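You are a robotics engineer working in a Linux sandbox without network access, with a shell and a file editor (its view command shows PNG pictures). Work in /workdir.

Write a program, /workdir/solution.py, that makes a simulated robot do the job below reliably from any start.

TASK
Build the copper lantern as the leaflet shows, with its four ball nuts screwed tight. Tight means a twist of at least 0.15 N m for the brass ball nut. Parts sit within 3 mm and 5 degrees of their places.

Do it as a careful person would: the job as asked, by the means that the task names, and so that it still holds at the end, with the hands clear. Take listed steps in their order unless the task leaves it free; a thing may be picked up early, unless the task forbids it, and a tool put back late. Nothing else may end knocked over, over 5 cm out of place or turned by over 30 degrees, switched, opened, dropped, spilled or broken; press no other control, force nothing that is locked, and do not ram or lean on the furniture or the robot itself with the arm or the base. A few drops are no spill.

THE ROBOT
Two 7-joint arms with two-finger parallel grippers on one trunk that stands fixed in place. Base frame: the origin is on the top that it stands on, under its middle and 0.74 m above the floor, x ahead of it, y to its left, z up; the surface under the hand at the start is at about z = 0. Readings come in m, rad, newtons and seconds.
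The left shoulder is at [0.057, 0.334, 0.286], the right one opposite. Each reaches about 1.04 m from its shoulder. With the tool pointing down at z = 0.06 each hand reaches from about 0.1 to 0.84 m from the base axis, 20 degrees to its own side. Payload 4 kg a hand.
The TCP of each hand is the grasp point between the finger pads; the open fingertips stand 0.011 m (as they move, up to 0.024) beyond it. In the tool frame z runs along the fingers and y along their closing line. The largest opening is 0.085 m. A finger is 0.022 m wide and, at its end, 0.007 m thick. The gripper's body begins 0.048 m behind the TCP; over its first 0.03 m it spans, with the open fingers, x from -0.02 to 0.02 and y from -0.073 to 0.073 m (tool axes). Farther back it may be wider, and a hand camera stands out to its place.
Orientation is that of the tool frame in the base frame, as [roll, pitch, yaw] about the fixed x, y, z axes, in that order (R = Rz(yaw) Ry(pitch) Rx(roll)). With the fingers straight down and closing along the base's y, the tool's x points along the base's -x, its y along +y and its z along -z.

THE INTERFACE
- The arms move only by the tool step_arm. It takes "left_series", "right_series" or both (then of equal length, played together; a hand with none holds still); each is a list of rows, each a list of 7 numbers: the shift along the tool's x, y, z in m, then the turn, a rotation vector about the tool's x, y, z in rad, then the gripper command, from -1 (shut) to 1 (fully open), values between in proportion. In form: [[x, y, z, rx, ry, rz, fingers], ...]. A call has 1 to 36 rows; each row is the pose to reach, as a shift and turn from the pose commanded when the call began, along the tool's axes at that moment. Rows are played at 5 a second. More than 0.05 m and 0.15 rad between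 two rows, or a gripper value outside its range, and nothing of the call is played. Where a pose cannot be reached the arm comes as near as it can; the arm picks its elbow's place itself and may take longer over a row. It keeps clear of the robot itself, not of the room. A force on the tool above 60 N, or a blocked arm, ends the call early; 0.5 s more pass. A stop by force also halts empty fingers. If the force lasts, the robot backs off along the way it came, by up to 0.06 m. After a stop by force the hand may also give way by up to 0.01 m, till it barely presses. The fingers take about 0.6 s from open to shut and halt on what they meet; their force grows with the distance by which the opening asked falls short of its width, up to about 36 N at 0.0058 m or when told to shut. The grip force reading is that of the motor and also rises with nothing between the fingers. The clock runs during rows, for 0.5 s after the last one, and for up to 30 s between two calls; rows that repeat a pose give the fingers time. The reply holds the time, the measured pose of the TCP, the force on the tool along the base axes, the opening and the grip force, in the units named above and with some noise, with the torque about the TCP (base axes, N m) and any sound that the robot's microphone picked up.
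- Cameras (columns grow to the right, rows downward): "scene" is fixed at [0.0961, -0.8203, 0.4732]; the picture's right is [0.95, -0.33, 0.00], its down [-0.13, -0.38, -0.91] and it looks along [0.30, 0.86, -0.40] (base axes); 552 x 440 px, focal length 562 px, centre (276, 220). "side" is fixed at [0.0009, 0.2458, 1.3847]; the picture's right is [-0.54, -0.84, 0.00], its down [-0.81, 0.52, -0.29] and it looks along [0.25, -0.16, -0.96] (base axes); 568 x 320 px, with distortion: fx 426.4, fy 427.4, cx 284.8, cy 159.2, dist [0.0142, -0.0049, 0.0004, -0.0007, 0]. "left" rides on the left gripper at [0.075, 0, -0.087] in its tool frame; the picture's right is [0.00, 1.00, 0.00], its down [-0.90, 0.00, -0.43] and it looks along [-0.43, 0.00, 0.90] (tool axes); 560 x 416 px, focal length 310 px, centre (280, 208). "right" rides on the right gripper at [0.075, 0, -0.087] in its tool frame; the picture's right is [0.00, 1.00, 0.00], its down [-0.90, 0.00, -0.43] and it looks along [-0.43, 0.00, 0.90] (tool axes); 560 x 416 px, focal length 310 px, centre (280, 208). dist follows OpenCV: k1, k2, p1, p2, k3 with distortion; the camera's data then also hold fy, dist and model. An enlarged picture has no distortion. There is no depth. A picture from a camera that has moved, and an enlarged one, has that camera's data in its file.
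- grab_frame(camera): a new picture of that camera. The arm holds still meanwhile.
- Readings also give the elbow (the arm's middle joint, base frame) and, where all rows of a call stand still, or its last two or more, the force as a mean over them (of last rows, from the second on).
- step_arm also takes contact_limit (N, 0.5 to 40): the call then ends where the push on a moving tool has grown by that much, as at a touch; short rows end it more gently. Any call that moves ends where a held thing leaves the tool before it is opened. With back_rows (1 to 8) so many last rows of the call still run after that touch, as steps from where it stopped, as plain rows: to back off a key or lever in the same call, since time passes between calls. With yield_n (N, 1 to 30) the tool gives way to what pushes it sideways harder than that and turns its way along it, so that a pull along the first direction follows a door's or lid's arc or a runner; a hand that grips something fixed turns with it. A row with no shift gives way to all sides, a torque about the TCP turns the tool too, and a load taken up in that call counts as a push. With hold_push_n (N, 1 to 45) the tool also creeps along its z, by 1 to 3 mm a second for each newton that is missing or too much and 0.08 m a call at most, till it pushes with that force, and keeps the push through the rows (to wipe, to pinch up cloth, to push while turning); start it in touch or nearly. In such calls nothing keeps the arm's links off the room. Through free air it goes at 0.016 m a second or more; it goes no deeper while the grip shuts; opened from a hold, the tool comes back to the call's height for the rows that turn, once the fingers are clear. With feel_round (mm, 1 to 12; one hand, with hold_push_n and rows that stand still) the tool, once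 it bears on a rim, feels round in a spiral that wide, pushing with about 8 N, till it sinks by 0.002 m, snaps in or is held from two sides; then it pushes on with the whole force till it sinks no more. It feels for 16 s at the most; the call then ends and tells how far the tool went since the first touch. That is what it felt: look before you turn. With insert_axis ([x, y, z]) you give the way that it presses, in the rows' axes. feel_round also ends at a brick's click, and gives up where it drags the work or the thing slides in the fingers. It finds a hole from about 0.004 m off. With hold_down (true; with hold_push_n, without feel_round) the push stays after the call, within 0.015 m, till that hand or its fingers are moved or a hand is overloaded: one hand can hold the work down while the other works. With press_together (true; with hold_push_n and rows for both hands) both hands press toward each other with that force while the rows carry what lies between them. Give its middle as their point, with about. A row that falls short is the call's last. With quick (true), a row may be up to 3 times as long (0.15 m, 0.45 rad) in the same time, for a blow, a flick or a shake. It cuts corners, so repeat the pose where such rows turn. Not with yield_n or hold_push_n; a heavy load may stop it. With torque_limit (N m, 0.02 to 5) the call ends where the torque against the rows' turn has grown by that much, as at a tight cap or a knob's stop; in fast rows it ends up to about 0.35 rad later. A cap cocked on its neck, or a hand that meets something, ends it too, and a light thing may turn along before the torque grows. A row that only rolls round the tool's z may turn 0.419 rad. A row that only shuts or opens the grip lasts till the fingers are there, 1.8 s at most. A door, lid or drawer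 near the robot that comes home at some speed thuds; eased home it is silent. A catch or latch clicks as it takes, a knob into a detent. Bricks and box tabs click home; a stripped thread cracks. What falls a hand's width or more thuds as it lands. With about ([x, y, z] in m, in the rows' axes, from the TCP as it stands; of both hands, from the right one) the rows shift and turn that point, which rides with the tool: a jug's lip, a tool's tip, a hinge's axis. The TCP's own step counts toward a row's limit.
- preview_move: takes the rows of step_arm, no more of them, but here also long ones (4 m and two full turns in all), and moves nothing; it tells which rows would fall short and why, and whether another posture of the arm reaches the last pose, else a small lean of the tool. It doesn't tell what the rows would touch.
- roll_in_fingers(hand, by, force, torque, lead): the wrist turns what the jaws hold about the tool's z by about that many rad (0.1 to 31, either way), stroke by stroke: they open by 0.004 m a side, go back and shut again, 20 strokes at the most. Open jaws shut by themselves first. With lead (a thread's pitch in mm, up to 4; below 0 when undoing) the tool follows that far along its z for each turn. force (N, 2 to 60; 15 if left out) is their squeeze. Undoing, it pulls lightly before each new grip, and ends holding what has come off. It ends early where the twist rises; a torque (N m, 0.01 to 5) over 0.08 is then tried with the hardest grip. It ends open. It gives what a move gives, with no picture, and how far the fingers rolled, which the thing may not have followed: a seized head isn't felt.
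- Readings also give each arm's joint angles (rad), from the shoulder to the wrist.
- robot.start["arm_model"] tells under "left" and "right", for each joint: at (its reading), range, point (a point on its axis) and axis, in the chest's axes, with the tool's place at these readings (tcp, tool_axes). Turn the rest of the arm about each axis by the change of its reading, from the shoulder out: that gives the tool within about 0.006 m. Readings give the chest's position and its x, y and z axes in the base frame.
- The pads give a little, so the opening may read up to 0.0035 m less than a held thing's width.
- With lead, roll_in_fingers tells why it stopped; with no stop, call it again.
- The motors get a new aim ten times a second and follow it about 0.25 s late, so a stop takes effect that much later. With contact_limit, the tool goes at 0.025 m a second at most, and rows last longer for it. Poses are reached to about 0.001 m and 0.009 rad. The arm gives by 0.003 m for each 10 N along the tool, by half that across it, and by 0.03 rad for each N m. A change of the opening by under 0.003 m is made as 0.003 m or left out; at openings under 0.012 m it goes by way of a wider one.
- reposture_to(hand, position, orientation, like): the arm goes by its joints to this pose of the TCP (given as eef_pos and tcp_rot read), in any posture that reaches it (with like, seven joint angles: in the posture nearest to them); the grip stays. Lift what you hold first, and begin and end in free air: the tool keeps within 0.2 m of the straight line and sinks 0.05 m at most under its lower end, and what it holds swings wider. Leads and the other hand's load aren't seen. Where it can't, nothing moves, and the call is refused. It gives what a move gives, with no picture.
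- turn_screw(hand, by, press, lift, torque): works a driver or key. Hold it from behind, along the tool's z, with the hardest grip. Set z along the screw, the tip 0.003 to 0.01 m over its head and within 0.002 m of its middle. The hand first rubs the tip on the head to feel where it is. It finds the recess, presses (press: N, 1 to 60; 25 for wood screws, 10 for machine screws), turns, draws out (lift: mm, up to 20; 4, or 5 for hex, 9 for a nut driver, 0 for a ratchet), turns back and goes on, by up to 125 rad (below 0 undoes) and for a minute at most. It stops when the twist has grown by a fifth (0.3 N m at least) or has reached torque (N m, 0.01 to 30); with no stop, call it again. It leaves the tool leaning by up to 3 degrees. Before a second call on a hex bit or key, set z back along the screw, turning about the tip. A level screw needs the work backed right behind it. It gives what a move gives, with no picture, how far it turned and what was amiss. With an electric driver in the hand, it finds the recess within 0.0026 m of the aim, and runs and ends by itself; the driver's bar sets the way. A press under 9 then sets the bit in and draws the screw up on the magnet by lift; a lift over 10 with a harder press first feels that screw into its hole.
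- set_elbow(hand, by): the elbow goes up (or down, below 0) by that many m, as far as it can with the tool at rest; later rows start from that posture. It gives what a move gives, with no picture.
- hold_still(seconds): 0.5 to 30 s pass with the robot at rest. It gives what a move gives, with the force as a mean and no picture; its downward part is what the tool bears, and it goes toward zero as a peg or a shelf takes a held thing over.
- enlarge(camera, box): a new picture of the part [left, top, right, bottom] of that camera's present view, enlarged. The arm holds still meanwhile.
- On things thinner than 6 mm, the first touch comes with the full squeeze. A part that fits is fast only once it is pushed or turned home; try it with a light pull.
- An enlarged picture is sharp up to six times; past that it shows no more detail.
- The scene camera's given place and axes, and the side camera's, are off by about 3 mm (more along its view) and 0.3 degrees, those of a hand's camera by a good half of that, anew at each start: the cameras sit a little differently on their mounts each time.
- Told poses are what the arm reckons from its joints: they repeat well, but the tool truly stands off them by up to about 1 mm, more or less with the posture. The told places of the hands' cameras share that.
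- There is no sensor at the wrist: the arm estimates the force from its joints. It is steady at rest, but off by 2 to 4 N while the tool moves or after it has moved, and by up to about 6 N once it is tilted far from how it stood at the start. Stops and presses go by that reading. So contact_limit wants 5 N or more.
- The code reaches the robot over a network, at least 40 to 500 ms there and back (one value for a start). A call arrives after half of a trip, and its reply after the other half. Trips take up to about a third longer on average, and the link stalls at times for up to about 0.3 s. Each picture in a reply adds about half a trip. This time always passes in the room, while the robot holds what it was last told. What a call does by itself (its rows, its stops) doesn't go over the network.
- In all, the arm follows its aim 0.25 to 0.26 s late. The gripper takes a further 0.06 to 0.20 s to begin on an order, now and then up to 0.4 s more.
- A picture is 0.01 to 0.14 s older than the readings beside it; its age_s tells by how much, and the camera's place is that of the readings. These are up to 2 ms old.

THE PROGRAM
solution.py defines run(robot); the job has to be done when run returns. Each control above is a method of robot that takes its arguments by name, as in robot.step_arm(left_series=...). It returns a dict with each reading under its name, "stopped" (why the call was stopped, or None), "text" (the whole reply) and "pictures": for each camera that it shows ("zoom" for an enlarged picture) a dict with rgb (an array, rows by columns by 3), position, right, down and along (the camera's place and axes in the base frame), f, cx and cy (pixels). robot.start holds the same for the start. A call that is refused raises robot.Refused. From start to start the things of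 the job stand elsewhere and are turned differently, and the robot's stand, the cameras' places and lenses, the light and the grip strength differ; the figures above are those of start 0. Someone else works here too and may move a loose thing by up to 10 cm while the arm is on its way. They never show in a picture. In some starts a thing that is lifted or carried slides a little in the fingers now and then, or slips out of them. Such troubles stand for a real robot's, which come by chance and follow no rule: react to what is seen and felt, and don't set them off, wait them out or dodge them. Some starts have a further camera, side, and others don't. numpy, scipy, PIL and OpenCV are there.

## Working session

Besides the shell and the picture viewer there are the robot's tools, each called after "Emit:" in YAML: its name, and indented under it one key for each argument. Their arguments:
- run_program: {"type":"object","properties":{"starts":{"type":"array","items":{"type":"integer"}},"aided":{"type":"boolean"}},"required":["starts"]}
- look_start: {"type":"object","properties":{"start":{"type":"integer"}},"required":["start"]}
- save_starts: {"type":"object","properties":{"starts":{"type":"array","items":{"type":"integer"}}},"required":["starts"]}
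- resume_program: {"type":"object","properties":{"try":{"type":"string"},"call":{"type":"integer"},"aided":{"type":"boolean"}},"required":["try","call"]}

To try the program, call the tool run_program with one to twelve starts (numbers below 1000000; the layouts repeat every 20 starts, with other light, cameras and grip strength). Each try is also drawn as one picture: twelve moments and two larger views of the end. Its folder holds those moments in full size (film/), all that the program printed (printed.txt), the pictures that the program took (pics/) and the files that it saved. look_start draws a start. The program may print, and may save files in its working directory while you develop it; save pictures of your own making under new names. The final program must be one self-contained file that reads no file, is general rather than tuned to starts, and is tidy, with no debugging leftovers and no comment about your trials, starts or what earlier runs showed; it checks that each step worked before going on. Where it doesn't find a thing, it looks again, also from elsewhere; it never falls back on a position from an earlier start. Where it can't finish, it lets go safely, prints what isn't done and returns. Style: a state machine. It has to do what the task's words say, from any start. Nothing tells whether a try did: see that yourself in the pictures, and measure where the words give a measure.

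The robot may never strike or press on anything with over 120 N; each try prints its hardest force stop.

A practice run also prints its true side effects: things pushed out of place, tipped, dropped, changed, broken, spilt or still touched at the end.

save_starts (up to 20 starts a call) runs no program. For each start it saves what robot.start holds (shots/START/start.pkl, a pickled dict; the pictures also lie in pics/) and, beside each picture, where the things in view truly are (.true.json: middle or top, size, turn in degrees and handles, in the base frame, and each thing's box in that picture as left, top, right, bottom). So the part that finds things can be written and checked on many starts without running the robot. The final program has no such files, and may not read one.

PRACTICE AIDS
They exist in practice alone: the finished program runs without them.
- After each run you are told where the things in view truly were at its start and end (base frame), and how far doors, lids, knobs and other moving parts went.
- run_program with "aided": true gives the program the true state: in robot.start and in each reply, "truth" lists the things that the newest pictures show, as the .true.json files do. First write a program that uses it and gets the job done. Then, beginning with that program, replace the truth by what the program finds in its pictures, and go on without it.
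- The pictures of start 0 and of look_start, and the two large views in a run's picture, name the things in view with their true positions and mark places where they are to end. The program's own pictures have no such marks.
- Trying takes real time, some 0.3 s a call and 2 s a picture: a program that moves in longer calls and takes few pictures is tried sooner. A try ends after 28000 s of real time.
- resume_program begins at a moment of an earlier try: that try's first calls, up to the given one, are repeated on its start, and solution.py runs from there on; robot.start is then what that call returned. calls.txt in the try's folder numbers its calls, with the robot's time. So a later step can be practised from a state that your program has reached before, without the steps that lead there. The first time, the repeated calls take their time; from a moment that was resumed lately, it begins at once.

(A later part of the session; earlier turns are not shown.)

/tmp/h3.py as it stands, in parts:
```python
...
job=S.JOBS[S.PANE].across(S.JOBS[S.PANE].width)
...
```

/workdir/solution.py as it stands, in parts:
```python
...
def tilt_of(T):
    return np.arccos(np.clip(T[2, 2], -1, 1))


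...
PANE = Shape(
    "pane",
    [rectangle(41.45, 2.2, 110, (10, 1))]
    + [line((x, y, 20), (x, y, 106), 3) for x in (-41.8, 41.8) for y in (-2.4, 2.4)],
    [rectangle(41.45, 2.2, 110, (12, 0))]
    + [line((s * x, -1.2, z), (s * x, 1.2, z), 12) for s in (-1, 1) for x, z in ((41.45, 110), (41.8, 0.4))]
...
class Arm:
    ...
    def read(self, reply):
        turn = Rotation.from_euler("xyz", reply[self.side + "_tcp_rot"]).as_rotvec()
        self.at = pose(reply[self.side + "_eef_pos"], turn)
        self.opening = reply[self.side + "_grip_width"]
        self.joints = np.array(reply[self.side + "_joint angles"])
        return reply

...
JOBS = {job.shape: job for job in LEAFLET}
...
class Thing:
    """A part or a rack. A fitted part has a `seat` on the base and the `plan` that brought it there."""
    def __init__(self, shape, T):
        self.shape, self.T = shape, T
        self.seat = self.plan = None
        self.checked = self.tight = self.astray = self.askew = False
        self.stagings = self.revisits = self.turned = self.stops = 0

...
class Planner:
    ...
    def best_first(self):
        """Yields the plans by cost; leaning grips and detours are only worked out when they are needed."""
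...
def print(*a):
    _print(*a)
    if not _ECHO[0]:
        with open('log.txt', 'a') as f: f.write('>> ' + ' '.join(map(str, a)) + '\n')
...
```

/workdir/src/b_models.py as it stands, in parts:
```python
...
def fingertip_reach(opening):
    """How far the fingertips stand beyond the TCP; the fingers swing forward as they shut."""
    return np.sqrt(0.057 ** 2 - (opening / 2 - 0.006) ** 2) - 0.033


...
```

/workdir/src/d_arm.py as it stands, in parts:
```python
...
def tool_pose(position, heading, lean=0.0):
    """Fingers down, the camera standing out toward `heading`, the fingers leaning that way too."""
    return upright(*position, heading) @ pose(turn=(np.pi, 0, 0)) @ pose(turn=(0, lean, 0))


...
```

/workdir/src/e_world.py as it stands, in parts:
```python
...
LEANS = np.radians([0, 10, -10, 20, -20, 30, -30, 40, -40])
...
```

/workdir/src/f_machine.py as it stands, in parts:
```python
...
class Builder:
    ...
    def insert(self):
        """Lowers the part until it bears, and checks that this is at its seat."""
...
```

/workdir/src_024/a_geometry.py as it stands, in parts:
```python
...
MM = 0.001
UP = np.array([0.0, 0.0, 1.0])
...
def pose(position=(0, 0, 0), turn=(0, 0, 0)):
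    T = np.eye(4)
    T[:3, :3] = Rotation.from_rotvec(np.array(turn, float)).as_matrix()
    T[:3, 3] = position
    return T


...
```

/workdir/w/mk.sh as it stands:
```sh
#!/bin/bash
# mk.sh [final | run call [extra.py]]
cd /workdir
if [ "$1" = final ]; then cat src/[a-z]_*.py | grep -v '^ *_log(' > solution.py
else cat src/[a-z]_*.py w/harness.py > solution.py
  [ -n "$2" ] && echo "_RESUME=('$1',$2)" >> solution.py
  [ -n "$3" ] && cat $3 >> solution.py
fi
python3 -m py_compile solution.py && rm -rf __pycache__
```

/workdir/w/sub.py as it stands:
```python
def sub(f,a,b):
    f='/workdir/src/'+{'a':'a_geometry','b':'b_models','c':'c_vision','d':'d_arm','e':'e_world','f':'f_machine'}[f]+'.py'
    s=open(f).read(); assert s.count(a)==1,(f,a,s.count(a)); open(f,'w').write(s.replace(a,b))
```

Emit:
run_program:
  starts: [153,144,162,160]
  aided: true

```text
start 153: the program ran to its end; ended at 541 s after 204 calls; force stops 0; side effects: none; picture: runs/030_start153/film.png
truly, at the start (base frame, m): lantern base middle [0.354, 0.053, 0.073], turned -178.0 degrees; copper candle holder middle [0.124, -0.182, 0.018], turned 101.0 degrees; white tea light middle [0.294, -0.391, 0.01], turned 128.0 degrees; copper post middle [0.305, 0.326, 0.06], turned -93.0 degrees; amber pane middle [0.383, -0.09, 0.061], turned -21.0 degrees; copper post middle [0.302, 0.274, 0.06], turned -93.0 degrees; amber pane middle [0.366, -0.135, 0.061], turned -21.0 degrees; copper post middle [0.299, 0.222, 0.06], turned -93.0 degrees; amber pane middle [0.349, -0.18, 0.061], turned -21.0 degrees; copper post middle [0.296, 0.17, 0.06], turned -93.0 degrees; amber pane middle [0.332, -0.225, 0.061], turned -21.0 degrees; walnut top frame middle [0.447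, 0.214, 0.017], turned -88.0 degrees; copper pyramid roof middle [0.559, -0.322, 0.037], turned 29.0 degrees; brass ball nut middle [0.426, 0.42, 0.012], turned -138.0 degrees; brass ball nut middle [0.122, 0.266, 0.012], turned 129.0 degrees; brass ball nut middle [0.089, -0.043, 0.012], turned -70.0 degrees
truly, at the end (base frame, m): lantern base middle [0.354, 0.053, 0.073], turned -178.0 degrees; copper candle holder middle [0.124, -0.182, 0.018], turned 101.0 degrees; white tea light middle [0.294, -0.391, 0.01], turned 128.0 degrees; copper post middle [0.305, 0.326, 0.06], turned -93.0 degrees; amber pane middle [0.382, -0.091, 0.061], turned -21.0 degrees; copper post middle [0.302, 0.274, 0.06], turned -93.0 degrees; amber pane middle [0.365, -0.135, 0.061], turned -21.0 degrees; copper post middle [0.299, 0.222, 0.06], turned -93.0 degrees; amber pane middle [0.349, -0.18, 0.061], turned -21.0 degrees; copper post middle [0.296, 0.17, 0.06], turned -93.0 degrees; amber pane middle [0.33, -0.225, 0.061], turned -21.0 degrees; walnut top frame middle [0.447, 0.214, 0.017], turned -88.0 degrees; copper pyramid roof middle [0.559, -0.322, 0.037], turned 29.0 degrees; brass ball nut middle [0.426, 0.42, 0.012], turned -138.0 degrees; brass ball nut middle [0.122, 0.266, 0.012], turned 129.0 degrees; brass ball nut middle [0.089, -0.043, 0.012], turned -70.0 degrees
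CARRY: FORCED drop (6, 0.12, 15)
INSERT: the pane stopped 16 mm too high

start 144: the program ran to its end; ended at 482 s after 181 calls; force stops 0; side effects: none; picture: runs/030_start144/film.png
truly, at the start (base frame, m): lantern base middle [0.345, 0.063, 0.073], turned -95.0 degrees; copper candle holder middle [0.142, -0.056, 0.018], turned -83.0 degrees; white tea light middle [0.473, 0.078, 0.01], turned -158.0 degrees; copper post middle [0.312, 0.397, 0.06], turned -100.0 degrees; amber pane middle [0.379, -0.082, 0.061], turned 0.0 degrees; copper post middle [0.303, 0.345, 0.06], turned -100.0 degrees; amber pane middle [0.379, -0.13, 0.061], turned 0.0 degrees; copper post middle [0.294, 0.294, 0.06], turned -100.0 degrees; amber pane middle [0.379, -0.178, 0.061], turned 0.0 degrees; copper post middle [0.285, 0.243, 0.06], turned -100.0 degrees; amber pane middle [0.379, -0.226, 0.061], turned 0.0 degrees; walnut top frame middle [0.459, 0.243, 0.017], turned -104.0 degrees; copper pyramid roof middle [0.437, -0.351, 0.037], turned -4.0 degrees; brass ball nut middle [0.195, 0.085, 0.012], turned -13.0 degrees; brass ball nut middle [0.436, 0.379, 0.012], turned -58.0 degrees; brass ball nut middle [0.248, -0.113, 0.012], turned 167.0 degrees
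truly, at the end (base frame, m): lantern base middle [0.345, 0.063, 0.073], turned -95.0 degrees; copper candle holder middle [0.142, -0.056, 0.018], turned -83.0 degrees; white tea light middle [0.473, 0.078, 0.01], turned -158.0 degrees; copper post middle [0.312, 0.397, 0.06], turned -100.0 degrees; amber pane middle [0.379, -0.082, 0.061], turned 0.0 degrees; copper post middle [0.303, 0.345, 0.06], turned -100.0 degrees; amber pane middle [0.379, -0.13, 0.061], turned 0.0 degrees; copper post middle [0.294, 0.294, 0.06], turned -100.0 degrees; amber pane middle [0.379, -0.178, 0.061], turned 0.0 degrees; copper post middle [0.285, 0.243, 0.06], turned -100.0 degrees; amber pane middle [0.378, -0.225, 0.061], turned 0.0 degrees; walnut top frame middle [0.459, 0.243, 0.017], turned -104.0 degrees; copper pyramid roof middle [0.437, -0.351, 0.037], turned -4.0 degrees; brass ball nut middle [0.195, 0.085, 0.012], turned -13.0 degrees; brass ball nut middle [0.436, 0.379, 0.012], turned -58.0 degrees; brass ball nut middle [0.248, -0.113, 0.012], turned 167.0 degrees
CARRY: FORCED drop (4.5, 0.12, 15)

start 162: the program ran to its end; ended at 595 s after 221 calls; force stops 0; side effects: none; picture: runs/030_start162/film.png
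truly, at the start (base frame, m): lantern base middle [0.379, 0.06, 0.073], turned -91.0 degrees; copper candle holder middle [0.485, -0.175, 0.018], turned 124.0 degrees; white tea light middle [0.291, -0.357, 0.01], turned 109.0 degrees; copper post middle [0.373, 0.392, 0.06], turned -92.0 degrees; amber pane middle [0.212, 0.001, 0.061], turned 4.0 degrees; copper post middle [0.372, 0.34, 0.06], turned -92.0 degrees; amber pane middle [0.216, -0.047, 0.061], turned 4.0 degrees; copper post middle [0.37, 0.288, 0.06], turned -92.0 degrees; amber pane middle [0.219, -0.095, 0.061], turned 4.0 degrees; copper post middle [0.369, 0.236, 0.06], turned -92.0 degrees; amber pane middle [0.223, -0.142, 0.061], turned 4.0 degrees; walnut top frame middle [0.476, 0.268, 0.017], turned -89.0 degrees; copper pyramid roof middle [0.486, -0.374, 0.037], turned -120.0 degrees; brass ball nut middle [0.297, 0.304, 0.022], turned 110.0 degrees; brass ball nut middle [0.493, 0.416, 0.012], turned 169.0 degrees; brass ball nut middle [0.17, 0.331, 0.012], turned 25.0 degrees
truly, at the end (base frame, m): lantern base middle [0.379, 0.06, 0.073], turned -91.0 degrees; copper candle holder middle [0.485, -0.175, 0.018], turned 124.0 degrees; white tea light middle [0.291, -0.357, 0.01], turned 109.0 degrees; copper post middle [0.373, 0.392, 0.06], turned -92.0 degrees; amber pane middle [0.212, -0.004, 0.061], turned 4.0 degrees; copper post middle [0.372, 0.34, 0.06], turned -92.0 degrees; amber pane middle [0.216, -0.047, 0.061], turned 4.0 degrees; copper post middle [0.37, 0.288, 0.06], turned -92.0 degrees; amber pane middle [0.219, -0.095, 0.061], turned 4.0 degrees; copper post middle [0.369, 0.236, 0.06], turned -92.0 degrees; amber pane middle [0.223, -0.142, 0.061], turned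 4.0 degrees; walnut top frame middle [0.476, 0.268, 0.017], turned -89.0 degrees; copper pyramid roof middle [0.486, -0.374, 0.037], turned -120.0 degrees; brass ball nut middle [0.297, 0.304, 0.022], turned 110.0 degrees; brass ball nut middle [0.493, 0.416, 0.012], turned 169.0 degrees; brass ball nut middle [0.17, 0.331, 0.012], turned 25.0 degrees
CARRY: FORCED drop (-5, 0.12, 15)
CHOOSE: neither arm can move the pane
CHOOSE: neither arm can move the pane
CHOOSE: neither arm can move the pane
CHOOSE: neither arm can move the pane

start 160: the program ran to its end; ended at 481 s after 186 calls; force stops 0; side effects: none; picture: runs/030_start160/film.png
truly, at the start (base frame, m): lantern base middle [0.329, 0.056, 0.073], turned 99.0 degrees; copper candle holder middle [0.145, -0.097, 0.018], turned -161.0 degrees; white tea light middle [0.454, -0.17, 0.01], turned -106.0 degrees; copper post middle [0.315, 0.357, 0.06], turned -74.0 degrees; amber pane middle [0.323, -0.072, 0.061], turned 5.0 degrees; copper post middle [0.329, 0.307, 0.06], turned -74.0 degrees; amber pane middle [0.327, -0.12, 0.061], turned 5.0 degrees; copper post middle [0.344, 0.257, 0.06], turned -74.0 degrees; amber pane middle [0.331, -0.167, 0.061], turned 5.0 degrees; copper post middle [0.359, 0.207, 0.06], turned -74.0 degrees; amber pane middle [0.335, -0.215, 0.061], turned 5.0 degrees; walnut top frame middle [0.483, 0.249, 0.017], turned -92.0 degrees; copper pyramid roof middle [0.363, -0.366, 0.037], turned -163.0 degrees; brass ball nut middle [0.173, 0.088, 0.012], turned 20.0 degrees; brass ball nut middle [0.369, 0.425, 0.012], turned -49.0 degrees; brass ball nut middle [0.152, 0.288, 0.012], turned -127.0 degrees
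truly, at the end (base frame, m): lantern base middle [0.329, 0.056, 0.073], turned 99.0 degrees; copper candle holder middle [0.145, -0.097, 0.018], turned -161.0 degrees; white tea light middle [0.454, -0.17, 0.01], turned -106.0 degrees; copper post middle [0.315, 0.357, 0.06], turned -74.0 degrees; amber pane middle [0.323, -0.072, 0.061], turned 5.0 degrees; copper post middle [0.329, 0.307, 0.06], turned -74.0 degrees; amber pane middle [0.327, -0.12, 0.061], turned 5.0 degrees; copper post middle [0.344, 0.257, 0.06], turned -74.0 degrees; amber pane middle [0.331, -0.167, 0.061], turned 5.0 degrees; copper post middle [0.359, 0.207, 0.06], turned -74.0 degrees; amber pane middle [0.335, -0.215, 0.061], turned 5.0 degrees; walnut top frame middle [0.483, 0.249, 0.017], turned -92.0 degrees; copper pyramid roof middle [0.363, -0.366, 0.037], turned -163.0 degrees; brass ball nut middle [0.173, 0.088, 0.012], turned 20.0 degrees; brass ball nut middle [0.369, 0.425, 0.012], turned -49.0 degrees; brass ball nut middle [0.152, 0.288, 0.012], turned -127.0 degrees
CARRY: FORCED drop (4.5, 0.12, 15)
```

```bash
cd /workdir; grep -v " locate \| fit " runs/030_start162/log.txt | sed 's/np.float64//g; s/array//g' | cut -c1-260 | sed -n 8,22p; grep -v " locate \| fit " runs/030_start153/log.txt | sed 's/np.float64//g; s/array//g' | cut -c1-200 | sed -n 10,50p; cat > /tmp/e.py <<'E'
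import sys; sys.path.insert(0,'w')
from sub import sub
sub('e', """        tips = [tool_pose((side * 39.5 * MM, 0, z * MM), heading, -side * np.cos(heading) * LEANS.max())
                for side, z, heading in itertools.product((1, -1), (24, 30, 45, 80), (0, np.pi))]
        grips = job.grips(0) + [tip @ pose(-UP * fingertip_reach(job.width)) for tip in tips]
        for arm, grip in itertools.product(self.arms, grips):
            tool = pane.T @ grip
""", """        holds = [(0, 92), *itertools.product((1, -1), (24, 30, 45, 80))]
        for arm, (side, z), heading in itertools.product(self.arms, holds, (0, np.pi)):
            tip = tool_pose((side * 39.5 * MM, 0, z * MM), heading, -side * np.cos(heading) * LEANS.max())
            grip = tip @ pose(-UP * fingertip_reach(job.width))
            tool = pane.T @ grip
""")
E
python3 /tmp/e.py; w/mk.sh "" "" w/x_pane.py; ls runs/030_start162/ck | grep CHOOSE; C=$(ls runs/030_start162/ck | grep CHOOSE | sed -n 2p | cut -c1-4); sed -i "s/^for run,call in .*/for run,call in (('030_start162',$((10#$C))),('029_start153',93),('028_start146',92)):/" /tmp/h3.py; cd /tmp; python3 /tmp/h3.py | sed 's/np.float64//g; s/array//g' | head -9
```

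```text
>> CARRY: FORCED drop (-5, 0.12, 15)
#61 t=167 RECOVER
#64 t=173 SURVEY
  panes [('0.88/448', ([ -0.3 , -72.56,   5.16]), (0.01)), ('0.88/450', ([ -0.3 , -24.02,   5.22]), (0.0)), ('0.91/453', ([ 0.04, 23.72,  5.18]), (0.0)), ('0.91/450', ([-0.6 , 72.43,  5.25]), (0.1))]
  panes []
#93 t=252 CHOOSE
>> CHOOSE: neither arm can move the pane
#93 t=252 RECOVER
#93 t=252 SURVEY
  panes [('0.89/446', ([ -0.22, -72.58,   4.97]), (0.01)), ('0.89/450', ([ -0.06, -23.99,   5.14]), (0.0)), ('0.88/453', ([ 0.5 , 24.15,  5.13]), (0.01)), ('0.88/450', ([-0.65, 72.6 ,  5.24]), (0.1))]
  panes []
#127 t=342 CHOOSE
>> CHOOSE: neither arm can move the pane
#127 t=342 RECOVER
#127 t=342 SURVEY
#65 t=167 SURVEY
  panes [('0.24/422', ([ -0.66, -73.21,   3.66]), (0.19)), ('0.73/426', ([  0.25, -24.59,   5.41]), (0.11)), ('0.94/429', ([ 0.01, 24.34,  5.36]), (0.0)), ('0.92/431', ([-0.04, 72.32,  5.41]), (0.0))]
  panes [('0.53/307', ([ -1.15, -70.68,  18.63]), (0.51)), ('0.91/441', ([  0.66, -62.47,  20.22]), (0.44)), ('0.11/375', ([ -5.09, -82.1 ,  22.51]), (0.64)), ('0.13/314', ([ -3.77, -56.56,  16.78]), 
#94 t=250 CHOOSE
  #99 preview_move: right hand would fall short: row 19, 20 (row 19: joint 4 at its end (1 is at the shoulder); short by 0.079 m and 0.0 rad; no clear posture reaches the last pose from here; it does 
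  #100 preview_move: right hand would fall short: row 18, 19, 20 (row 18: joint 4 at its end (1 is at the shoulder); short by 0.007 m and 0.0 rad; no clear posture reaches the last pose from here; it 
  #101 preview_move: right hand would fall short: row 18, 19, 20 (row 18: joint 4 at its end (1 is at the shoulder); short by 0.009 m and 0.0 rad; no clear posture reaches the last pose from here; it 
  #102 preview_move: right hand would fall short: row 18, 19, 20 (row 18: joint 4 at its end (1 is at the shoulder); short by 0.009 m and 0.0 rad; no clear posture reaches the last pose from here; it 
  #103 preview_move: left hand would fall short: row 20 (row 20: the arm would meet the robot's body; short by 0.048 m and 0.0 rad; another posture of the arm reaches the last pose)
  #104 preview_move: left hand would fall short: row 20 (row 20: the arm would meet the robot's body; short by 0.06 m and 0.0 rad; another posture of the arm reaches the last pose)
#105 t=268 PROP_UP
  prop left cost 12.2 lean -40 [-54.85  -0.    48.29] tilt 0.44
#113 t=295 INSERT
  #114 step_arm: stopped in row 7 (left hand): the force on the tool changed by as much as was asked
  touched True at 15.8 mm
>> INSERT: the pane stopped 16 mm too high
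#114 t=298 RECOVER
#114 t=298 CARRY
#116 t=303 ALIGN
#120 t=314 INSERT
  touched False at -1.4 mm
#121 t=319 RELEASE
#124 t=325 SURVEY
  panes [('0.91/436', ([ -0.69, -72.3 ,   4.82]), (0.0)), ('0.92/433', ([  0.  , -24.31,   5.05]), (0.1)), ('0.87/430', ([-0.03, 24.  ,  5.14]), (0.0)), ('0.84/437', ([-0.18, 72.4 ,  5.58]), (0.01))]
  panes []
#153 t=404 CHOOSE
#154 t=404 PROP_UP
  prop right cost 1.0 lean -40 [54.85  0.   63.29] tilt 0.10
#161 t=427 INSERT
  touched False at -1.0 mm
#162 t=430 RELEASE
#165 t=436 SURVEY
  panes [('0.88/435', ([ -0.92, -70.68,   5.01]), (0.01)), ('0.87/430', ([  0.42, -24.52,   5.29]), (0.01)), ('0.94/429', ([-0.13, 24.33,  5.31]), (0.0)), ('0.89/431', ([-0.4 , 72.52,  5.36]), (0.0))]
  panes []
#199 t=526 CHOOSE
#204 t=541 APPROACH pane right cost 1.2 lean 0  [ 330.76 -225.12    5.45]
END 0 4 4 APPROACH
PEAK 361 MB
0043_CHOOSE.pkl
0093_CHOOSE.pkl
0127_CHOOSE.pkl
0158_CHOOSE.pkl
0191_CHOOSE.pkl
0221_CHOOSE.pkl
030_start162 93 0.8s
  panes []
  tilt 0.099008876510537 [('left', (0.1), ([  0.,   0., 116.])), ('right', (0.1), ([  0.,   0., 116.])), ('left', (0.1), ([ -0.,  -0., 116.])), ('right', (0.1), ([ -0.,  -0., 116.]))]
029_start153 93 2.9s
  panes [('0.13/391', ([ 3.98, 54.72, 20.38]), (0.84)), ('0.13/396', ([ 1.34, 48.45, 19.43]), (0.69)), ('0.80/280', ([ 0.45, 66.67, 19.44]), (0.51)), ('0.61/122', ([-0.71, 70.61, 14.25]), (0.5))]
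  tilt 0.5114899424466924 [('right', (7.0), ([55., -0., 48.])), ('right', (7.0), ([55.,  0., 48.])), ('right', (7.2), ([55., -0., 42.])), ('right', (7.5), ([55.,  0., 42.])), ('left', (7.7), ([55., -0., 48.]))]
028_start146 92 0.7s
  panes []
  tilt 0.09826749746072862 [('right', (0.1), ([ -0.,  -0., 116.])), ('left', (0.5), ([ -0.,  -0., 116.])), ('left', (0.5), ([  0.,   0., 116.])), ('right', (1.0), ([-55.,  -0.,  98.])), ('right', (1.1), ([-55.,  -0.,  63.]))]
```

```bash
cd /workdir; w/mk.sh 030_start162 93 w/x_pane.py
```

```text
(no output)
```

Emit:
resume_program:
  try: "030_start162"
  call: 93
  aided: true

```text
start 162: the program ran to its end; ended at 444 s after 74 calls; force stops 0; side effects: none; picture: runs/031_start162/film.png
truly, at the start (base frame, m): lantern base middle [0.379, 0.06, 0.073], turned -91.0 degrees; copper candle holder middle [0.485, -0.175, 0.018], turned 124.0 degrees; white tea light middle [0.291, -0.357, 0.01], turned 109.0 degrees; copper post middle [0.373, 0.392, 0.06], turned -92.0 degrees; amber pane middle [0.212, 0.001, 0.061], turned 4.0 degrees; copper post middle [0.372, 0.34, 0.06], turned -92.0 degrees; amber pane middle [0.216, -0.047, 0.061], turned 4.0 degrees; copper post middle [0.37, 0.288, 0.06], turned -92.0 degrees; amber pane middle [0.219, -0.095, 0.061], turned 4.0 degrees; copper post middle [0.369, 0.236, 0.06], turned -92.0 degrees; amber pane middle [0.223, -0.142, 0.061], turned 4.0 degrees; walnut top frame middle [0.476, 0.268, 0.017], turned -89.0 degrees; copper pyramid roof middle [0.486, -0.374, 0.037], turned -120.0 degrees; brass ball nut middle [0.297, 0.304, 0.022], turned 110.0 degrees; brass ball nut middle [0.493, 0.416, 0.012], turned 169.0 degrees; brass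 ball nut middle [0.17, 0.331, 0.012], turned 25.0 degrees
truly, at the end (base frame, m): lantern base middle [0.379, 0.06, 0.073], turned -91.0 degrees; copper candle holder middle [0.485, -0.175, 0.018], turned 124.0 degrees; white tea light middle [0.291, -0.357, 0.01], turned 109.0 degrees; copper post middle [0.373, 0.392, 0.06], turned -92.0 degrees; amber pane middle [0.212, 0.0, 0.061], turned 4.0 degrees; copper post middle [0.372, 0.34, 0.06], turned -92.0 degrees; amber pane middle [0.216, -0.047, 0.061], turned 4.0 degrees; copper post middle [0.37, 0.288, 0.06], turned -92.0 degrees; amber pane middle [0.219, -0.095, 0.061], turned 4.0 degrees; copper post middle [0.369, 0.236, 0.06], turned -92.0 degrees; amber pane middle [0.223, -0.142, 0.061], turned 4.0 degrees; walnut top frame middle [0.476, 0.268, 0.017], turned -89.0 degrees; copper pyramid roof middle [0.486, -0.374, 0.037], turned -120.0 degrees; brass ball nut middle [0.297, 0.304, 0.022], turned 110.0 degrees; brass ball nut middle [0.493, 0.416, 0.012], turned 169.0 degrees; brass ball nut middle [0.17, 0.331, 0.012], turned 25.0 degrees
```

```bash
cd /workdir; grep -v " locate \| fit " runs/031_start162/log.txt | sed 's/np.float64//g; s/array//g' | cut -c1-200; w/mk.sh final; awk 'length>120{print FILENAME": "FNR": "length}' solution.py; grep -nE "_log|debug|TODO|start [0-9]|open\(|pickle" solution.py; wc -l solution.py; python3 -m pyflakes solution.py 2>&1 | head; diff w/final_v1.py solution.py; sed -n 1,30p solution.py
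```

```text
TEST 162 /workdir/runs/031_start162
#93 t=0 SURVEY
  panes [('0.89/448', ([ -0.34, -72.3 ,   4.94]), (0.01)), ('0.88/450', ([ -0.24, -23.83,   5.12]), (0.0)), ('0.91/453', ([ 0.06, 24.37,  5.22]), (0.0)), ('0.90/450', ([-0.83, 72.31,  5.12]), (0.1))]
  panes []
#125 t=336 CHOOSE
#126 t=336 PROP_UP
  prop left cost 0.1 lean 0 [  0.     0.   115.88] tilt 0.10
#133 t=357 INSERT
  touched False at -0.6 mm
#134 t=360 RELEASE
#137 t=366 SURVEY
  panes [('0.92/446', ([  0.22, -72.54,   5.31]), (0.01)), ('0.90/450', ([  0.03, -24.32,   5.27]), (0.01)), ('0.91/446', ([ 0.21, 24.48,  5.18]), (0.0)), ('0.90/464', ([ 0.3 , 72.13,  5.25]), (0.01))
  panes []
#166 t=443 CHOOSE
#167 t=443 APPROACH pane left cost 1.2 lean 0  [ 222.75 -143.89    5.96]
END 0 4 4 APPROACH
PEAK 341 MB
2102 solution.py
python3.13: No module named pyflakes
779a780
>         self.missed = []            # poses that it has fallen short of
809c810,811
<         return np.inf if spare.min() < 0 else (np.maximum(1 - spare, 0) ** 2).sum()
---
>         misses = sum(2 + 4 * (mismatch(tool, T) < 0.07) for T in self.missed if apart(tool, T) < 0.04)
>         return np.inf if spare.min() < 0 else (np.maximum(1 - spare, 0) ** 2).sum() + misses
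875a878
>                 self.missed.append((played + path)[-1])
941c944
<         """Goes out of the other arm's way, and puts the elbow back on top."""
---
>         """Goes out of the other arm's way and puts the elbow back on top; a twisted arm gets there by its joints."""
944c947,950
<         self.swing(self.parking)
---
>         try:
>             self.swing(self.parking)
>         except Trouble:
>             self.play(straight(self.aim, raised(self.aim, self.parking[2, 3] - self.aim[2, 3])))
946a953,954
>         if mismatch(self.aim, self.parking) > 0.03:
>             raise Trouble(f"the {self.side} arm does not get out of the way")
1056c1064,1068
<         return self.askew and tilt_of(self.T) > 0.5
---
>         return self.askew and tilt_of(self.T) > 0.5 and self.shape is not PANE
> 
>     @property
>     def leans_on_rack(self):
>         return self.askew and self.shape is PANE and 0 < self.T[2, 3] < 0.03
1092c1104
<         """The parts that may be taken next; one that lies askew on the lantern comes before all others."""
---
>         """The parts that may be taken next; one that lies badly on the lantern or leans comes before all others."""
1094c1106,1107
<         return [thing for thing in things if thing.astray] or things
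---
>         leaning = sorted((thing for thing in things if thing.askew), key=lambda thing: -tilt_of(thing.T))
>         return [thing for thing in things if thing.astray] or leaning[:1] or things
1220a1234,1252
>     def find_racked_panes(self, rack, views):
>         """Finds the loose panes anew in close views of their rack: in its slots or, after a fall, leaning on it."""
>         stale = [thing for thing in self.all_of(PANE) if thing.seat is None and not thing.astray]
>         match = locate(PANE_RACK, level(rack.T), views, (15 * MM, 15 * MM, 0, 0, 0, 0.15), resting_doubt(PANE_RACK),
>                        self.bodies(but=stale + [rack]), step=2.5 * MM)
>         if match.share < FOUND:
>             return
>         rack.T, self.things = match.T, [thing for thing in self.things if thing not in stale]
>         slots, doubt = [rack.T @ slot for slot in SLOTS[PANE]], [4 * MM, 0.02, 4 * MM, 0.3, 0.02, 0.05]
>         for leans, spans in (([0], (0, 0, 0, 0.17, 0, 0)),
>                              ([-0.85, -0.45, 0.45, 0.85], (3 * MM, 24 * MM, 0, 0.22, 0, 0.04))):
>             starts = [slot @ pose(UP * 13 * MM * bool(lean), (lean, 0, 0)) for slot in slots for lean in leans
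>                       if all(apart(slot, pane.T) > 0.02 for pane in self.all_of(PANE))]
>             matches = [locate(PANE, T, views, spans, doubt, self.bodies(), level(T), 2 * MM) for T in starts]
>             for match in distinct(matches, len(slots) - len(self.all_of(PANE))):
>                 if match.share > CONFIRMED and all(apart(match.T, pane.T) > 0.01 for pane in self.all_of(PANE)):
>                     self.things.append(Thing(PANE, match.T))
>                     self.things[-1].askew = tilt_of(match.T) > 0.07
> 
1244,1245c1276,1278
<         matches = confirm(shape, [self.base.T @ seat for seat in self.free_seats(JOBS[shape])], views, others)
<         matches = [Match(match.T, match.share + 0.3, 0) for match in matches if match.share > CONFIRMED]
---
>         seated = confirm(shape, [self.base.T @ seat for seat in self.free_seats(JOBS[shape])], views, others)
>         found = [(m, 0.3) for m in seated if m.share > CONFIRMED]
>         found += [(m, 0.3) for m in detect(shape, views, self.places(shape), others)[:1] if m.share > FOUND]
1247,1250c1280,1285
<             for posture in POSTURES[shape]:
<                 for match in detect(posture, views, coloured_places(posture, views, places, others), others):
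<                     mistakes = sum(t.shape is shape and apart(t.T, match.T) < 0.012 for t in self.mistaken)
<                     matches.append(Match(match.T, match.share * min(match.count / 100, 1) + credit - 0.2 * mistakes, 0))
---
>             found += [(m, credit) for posture in POSTURES[shape]
>                       for m in detect(posture, views, coloured_places(posture, views, places, others), others)]
>         matches = []
>         for match, credit in found:
>             mistakes = sum(t.shape is shape and apart(t.T, match.T) < 0.012 for t in self.mistaken)
>             matches.append(Match(match.T, match.share * min(match.count / 100, 1) + credit - 0.2 * mistakes, 0))
1298a1334,1336
>     def bumps_at(self, tool):
>         return sum(mismatch(tool, T) < 0.025 for T in self.blocked)
> 
1351c1389
<                                + 2 * DETOUR * sum(mismatch(tool, T) < 0.025 for T in self.world.blocked))
---
>                                + 2 * DETOUR * self.world.bumps_at(tool))
1462a1501,1519
>     def proppings(self, pane):
>         """The plans for a leaning pane, by cost: it is taken by its top or a side edge and stood in the nearest slot.
> 
>         There are so few ways to do this that even those beyond an arm's usual postures are offered.
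>         """
>         job, plans = self.job.across(self.job.width), []
>         slots = [rack.T @ slot @ upright(yaw=turn)
>                  for rack in self.world.all_of(PANE_RACK) for slot in SLOTS[PANE] for turn in job.turns]
>         goal = min(slots, key=lambda slot: mismatch(slot, pane.T))
>         holds = [(0, 92), *itertools.product((1, -1), (24, 30, 45, 80))]
>         for arm, (side, z), heading in itertools.product(self.arms, holds, (0, np.pi)):
>             tip = tool_pose((side * 39.5 * MM, 0, z * MM), heading, -side * np.cos(heading) * LEANS.max())
>             grip = tip @ pose(-UP * fingertip_reach(job.width))
>             tool = pane.T @ grip
>             cost = sum(min(arm.strain(T), DETOUR) for T in (tool, overhead(pane.T, grip), goal @ grip))
>             cost += self.world.tightness(tool, job.straddle, pane) + 2 * DETOUR * self.world.bumps_at(tool)
>             plans.append(Plan(cost, arm, pane, grip, goal, None, job))
>         return sorted((plan for plan in plans if plan.cost < np.inf), key=lambda plan: plan.cost)
> 
1465a1523,1525
>         if first.leans_on_rack:
>             yield from self.proppings(first)
>             return
1501a1562
>     PROP_UP = enum.auto()
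1678,1680c1739,1741
<     def grip_held(self):
<         """The part's pose in the fingers that have just shut; the pads centre and square it."""
<         offset = inv(self.plan.arm.at) @ self.grip_pose()
---
>     def grip_held(self, meant):
>         """The part's pose in the fingers that have shut near the meant pose; the pads centre and square it."""
>         offset = inv(self.plan.arm.at) @ meant
1715a1777,1781
>         self.reach(tool)
> 
>     def reach(self, tool):
>         """Feels its way straight to a pose."""
>         arm = self.plan.arm
1718c1784,1785
<             raise Trouble("the hand met something on its way down")
---
>             self.setbacks += 1
>             raise Trouble("the hand met something on its way")
1748a1816,1817
>         for arm in self.arms:
>             arm.park()
1757a1827,1829
>         for rack in self.world.all_of(PANE_RACK) if self.world.upset and job is JOBS[PANE] else []:
>             self.world.find_racked_panes(rack, self.close_views(raised(rack.T, 0.06)[:3, 3], 0.09))
>             self.world.map_room(views)
1782a1855,1856
>                 if plan.thing.leans_on_rack:
>                     return State.PROP_UP
1804c1878
<         self.held, self.plan.origin, thing.astray = self.grip_held(), level(thing.T), False
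---
>         self.held, self.plan.origin, thing.astray = self.grip_held(self.grip_pose()), level(thing.T), False
1931a2006,2019
> 
>     def prop_up(self):
>         """Slides the fingers onto a leaning pane, and turns it upright about its foot."""
>         plan, arm, pane = self.plan, self.plan.arm, self.plan.thing
>         before = pane.T @ plan.grip @ pose(-UP * (plan.job.depth + 5 * MM))
>         arm.asked = plan.job.straddle
>         arm.swing(raised(before, (overhead(pane.T, plan.grip) - before)[2, 3]))
>         self.lower_to(before)
>         self.reach(pane.T @ plan.grip)
>         self.shut()
>         self.held, plan.origin = self.grip_held(pane.T @ plan.grip), plan.goal
>         stood = raised(plan.goal, pane.T[2, 3] - plan.goal[2, 3] + 1 * MM)
>         arm.feel([blend(pane.T, stood, k / 12) @ plan.grip for k in range(1, 13)], 12)
>         return State.INSERT
"""Builds the copper lantern with two arms, guided by the hand cameras."""
import contextlib
import copy
import enum
import functools
import itertools

import cv2
import numpy as np
from scipy import ndimage
from scipy.optimize import least_squares
from scipy.spatial import ConvexHull
from scipy.spatial.transform import Rotation

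MM = 0.001
UP = np.array([0.0, 0.0, 1.0])
QUARTERS = [k * np.pi / 2 for k in range(4)]


class Trouble(Exception):
    """A step did not work out; the state machine decides how to go on."""


# ---------------------------------------------------------------- poses (4 x 4)

def pose(position=(0, 0, 0), turn=(0, 0, 0)):
    T = np.eye(4)
    T[:3, :3] = Rotation.from_rotvec(np.array(turn, float)).as_matrix()
    T[:3, 3] = position
    return T
```

```bash
cd /workdir; cat > /tmp/e.py <<'E'
import sys; sys.path.insert(0,'w')
from sub import sub
sub('e', """
    @property
    def leans_on_rack(self):
        return self.askew and self.shape is PANE and 0 < self.T[2, 3] < 0.03
""", "")
sub('e', "self.checked = self.tight = self.astray = self.askew = False", "self.checked = self.tight = self.astray = self.askew = self.leans_on_rack = False")
sub('e', """                    self.things.append(Thing(PANE, match.T))
                    self.things[-1].askew = tilt_of(match.T) > 0.07
""", """                    found = Thing(PANE, match.T)
                    found.askew = found.leans_on_rack = tilt_of(match.T) > 0.07
                    self.things.append(found)
""")
E
python3 /tmp/e.py; w/mk.sh "" "" w/x_pane.py; cd /tmp; python3 - <<'E' 2>&1 | sed 's/np.float64//g; s/array//g' | head -12
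s=open('/tmp/h3.py').read().split("job=S.JOBS[S.PANE].across")[0]
s+="    print('  best_first',pane.leans_on_rack,next(P.best_first()).grip[:3,3]*1e3)\n"
exec(s)
E
cd /workdir; w/mk.sh final; awk 'length>120{print FILENAME": "FNR": "length}' solution.py; grep -nE "_log|debug|TODO|pickle" solution.py; sed -n '/^class Thing/,/def gap/p' solution.py; cp solution.py w/final_v2.py; cp -r src src_032
```

```text
030_start162 93 0.7s
  panes []
  tilt 0.099008876510537 [('left', (0.1), ([  0.,   0., 116.])), ('right', (0.1), ([  0.,   0., 116.])), ('left', (0.1), ([ -0.,  -0., 116.])), ('right', (0.1), ([ -0.,  -0., 116.]))]
  best_first True [  0.     0.   115.88]
029_start153 93 2.9s
  panes [('0.13/391', ([ 3.98, 54.72, 20.38]), (0.84)), ('0.13/396', ([ 1.34, 48.45, 19.43]), (0.69)), ('0.80/280', ([ 0.45, 66.67, 19.44]), (0.51)), ('0.61/122', ([-0.71, 70.61, 14.25]), (0.5))]
  tilt 0.5114899424466924 [('right', (7.0), ([55., -0., 48.])), ('right', (7.0), ([55.,  0., 48.])), ('right', (7.2), ([55., -0., 42.])), ('right', (7.5), ([55.,  0., 42.])), ('left', (7.7), ([55., -0., 48.]))]
  best_first True [54.85 -0.   48.29]
028_start146 92 0.8s
  panes []
  tilt 0.09826749746072862 [('right', (0.1), ([ -0.,  -0., 116.])), ('left', (0.5), ([ -0.,  -0., 116.])), ('left', (0.5), ([  0.,   0., 116.])), ('right', (1.0), ([-55.,  -0.,  98.])), ('right', (1.1), ([-55.,  -0.,  63.]))]
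  best_first True [ -0.    -0.   115.88]
class Thing:
    """A part or a rack. A fitted part has a `seat` on the base and the `plan` that brought it there."""

    def __init__(self, shape, T):
        self.shape, self.T = shape, T
        self.seat = self.plan = None
        self.checked = self.tight = self.astray = self.askew = self.leans_on_rack = False
        self.stagings = self.revisits = self.turned = self.stops = 0

    @property
    def corners(self):
        return apply(self.T, self.shape.corners)

    @property
    def toppled(self):
        return self.askew and tilt_of(self.T) > 0.5 and self.shape is not PANE

    def gap(self, points):
```

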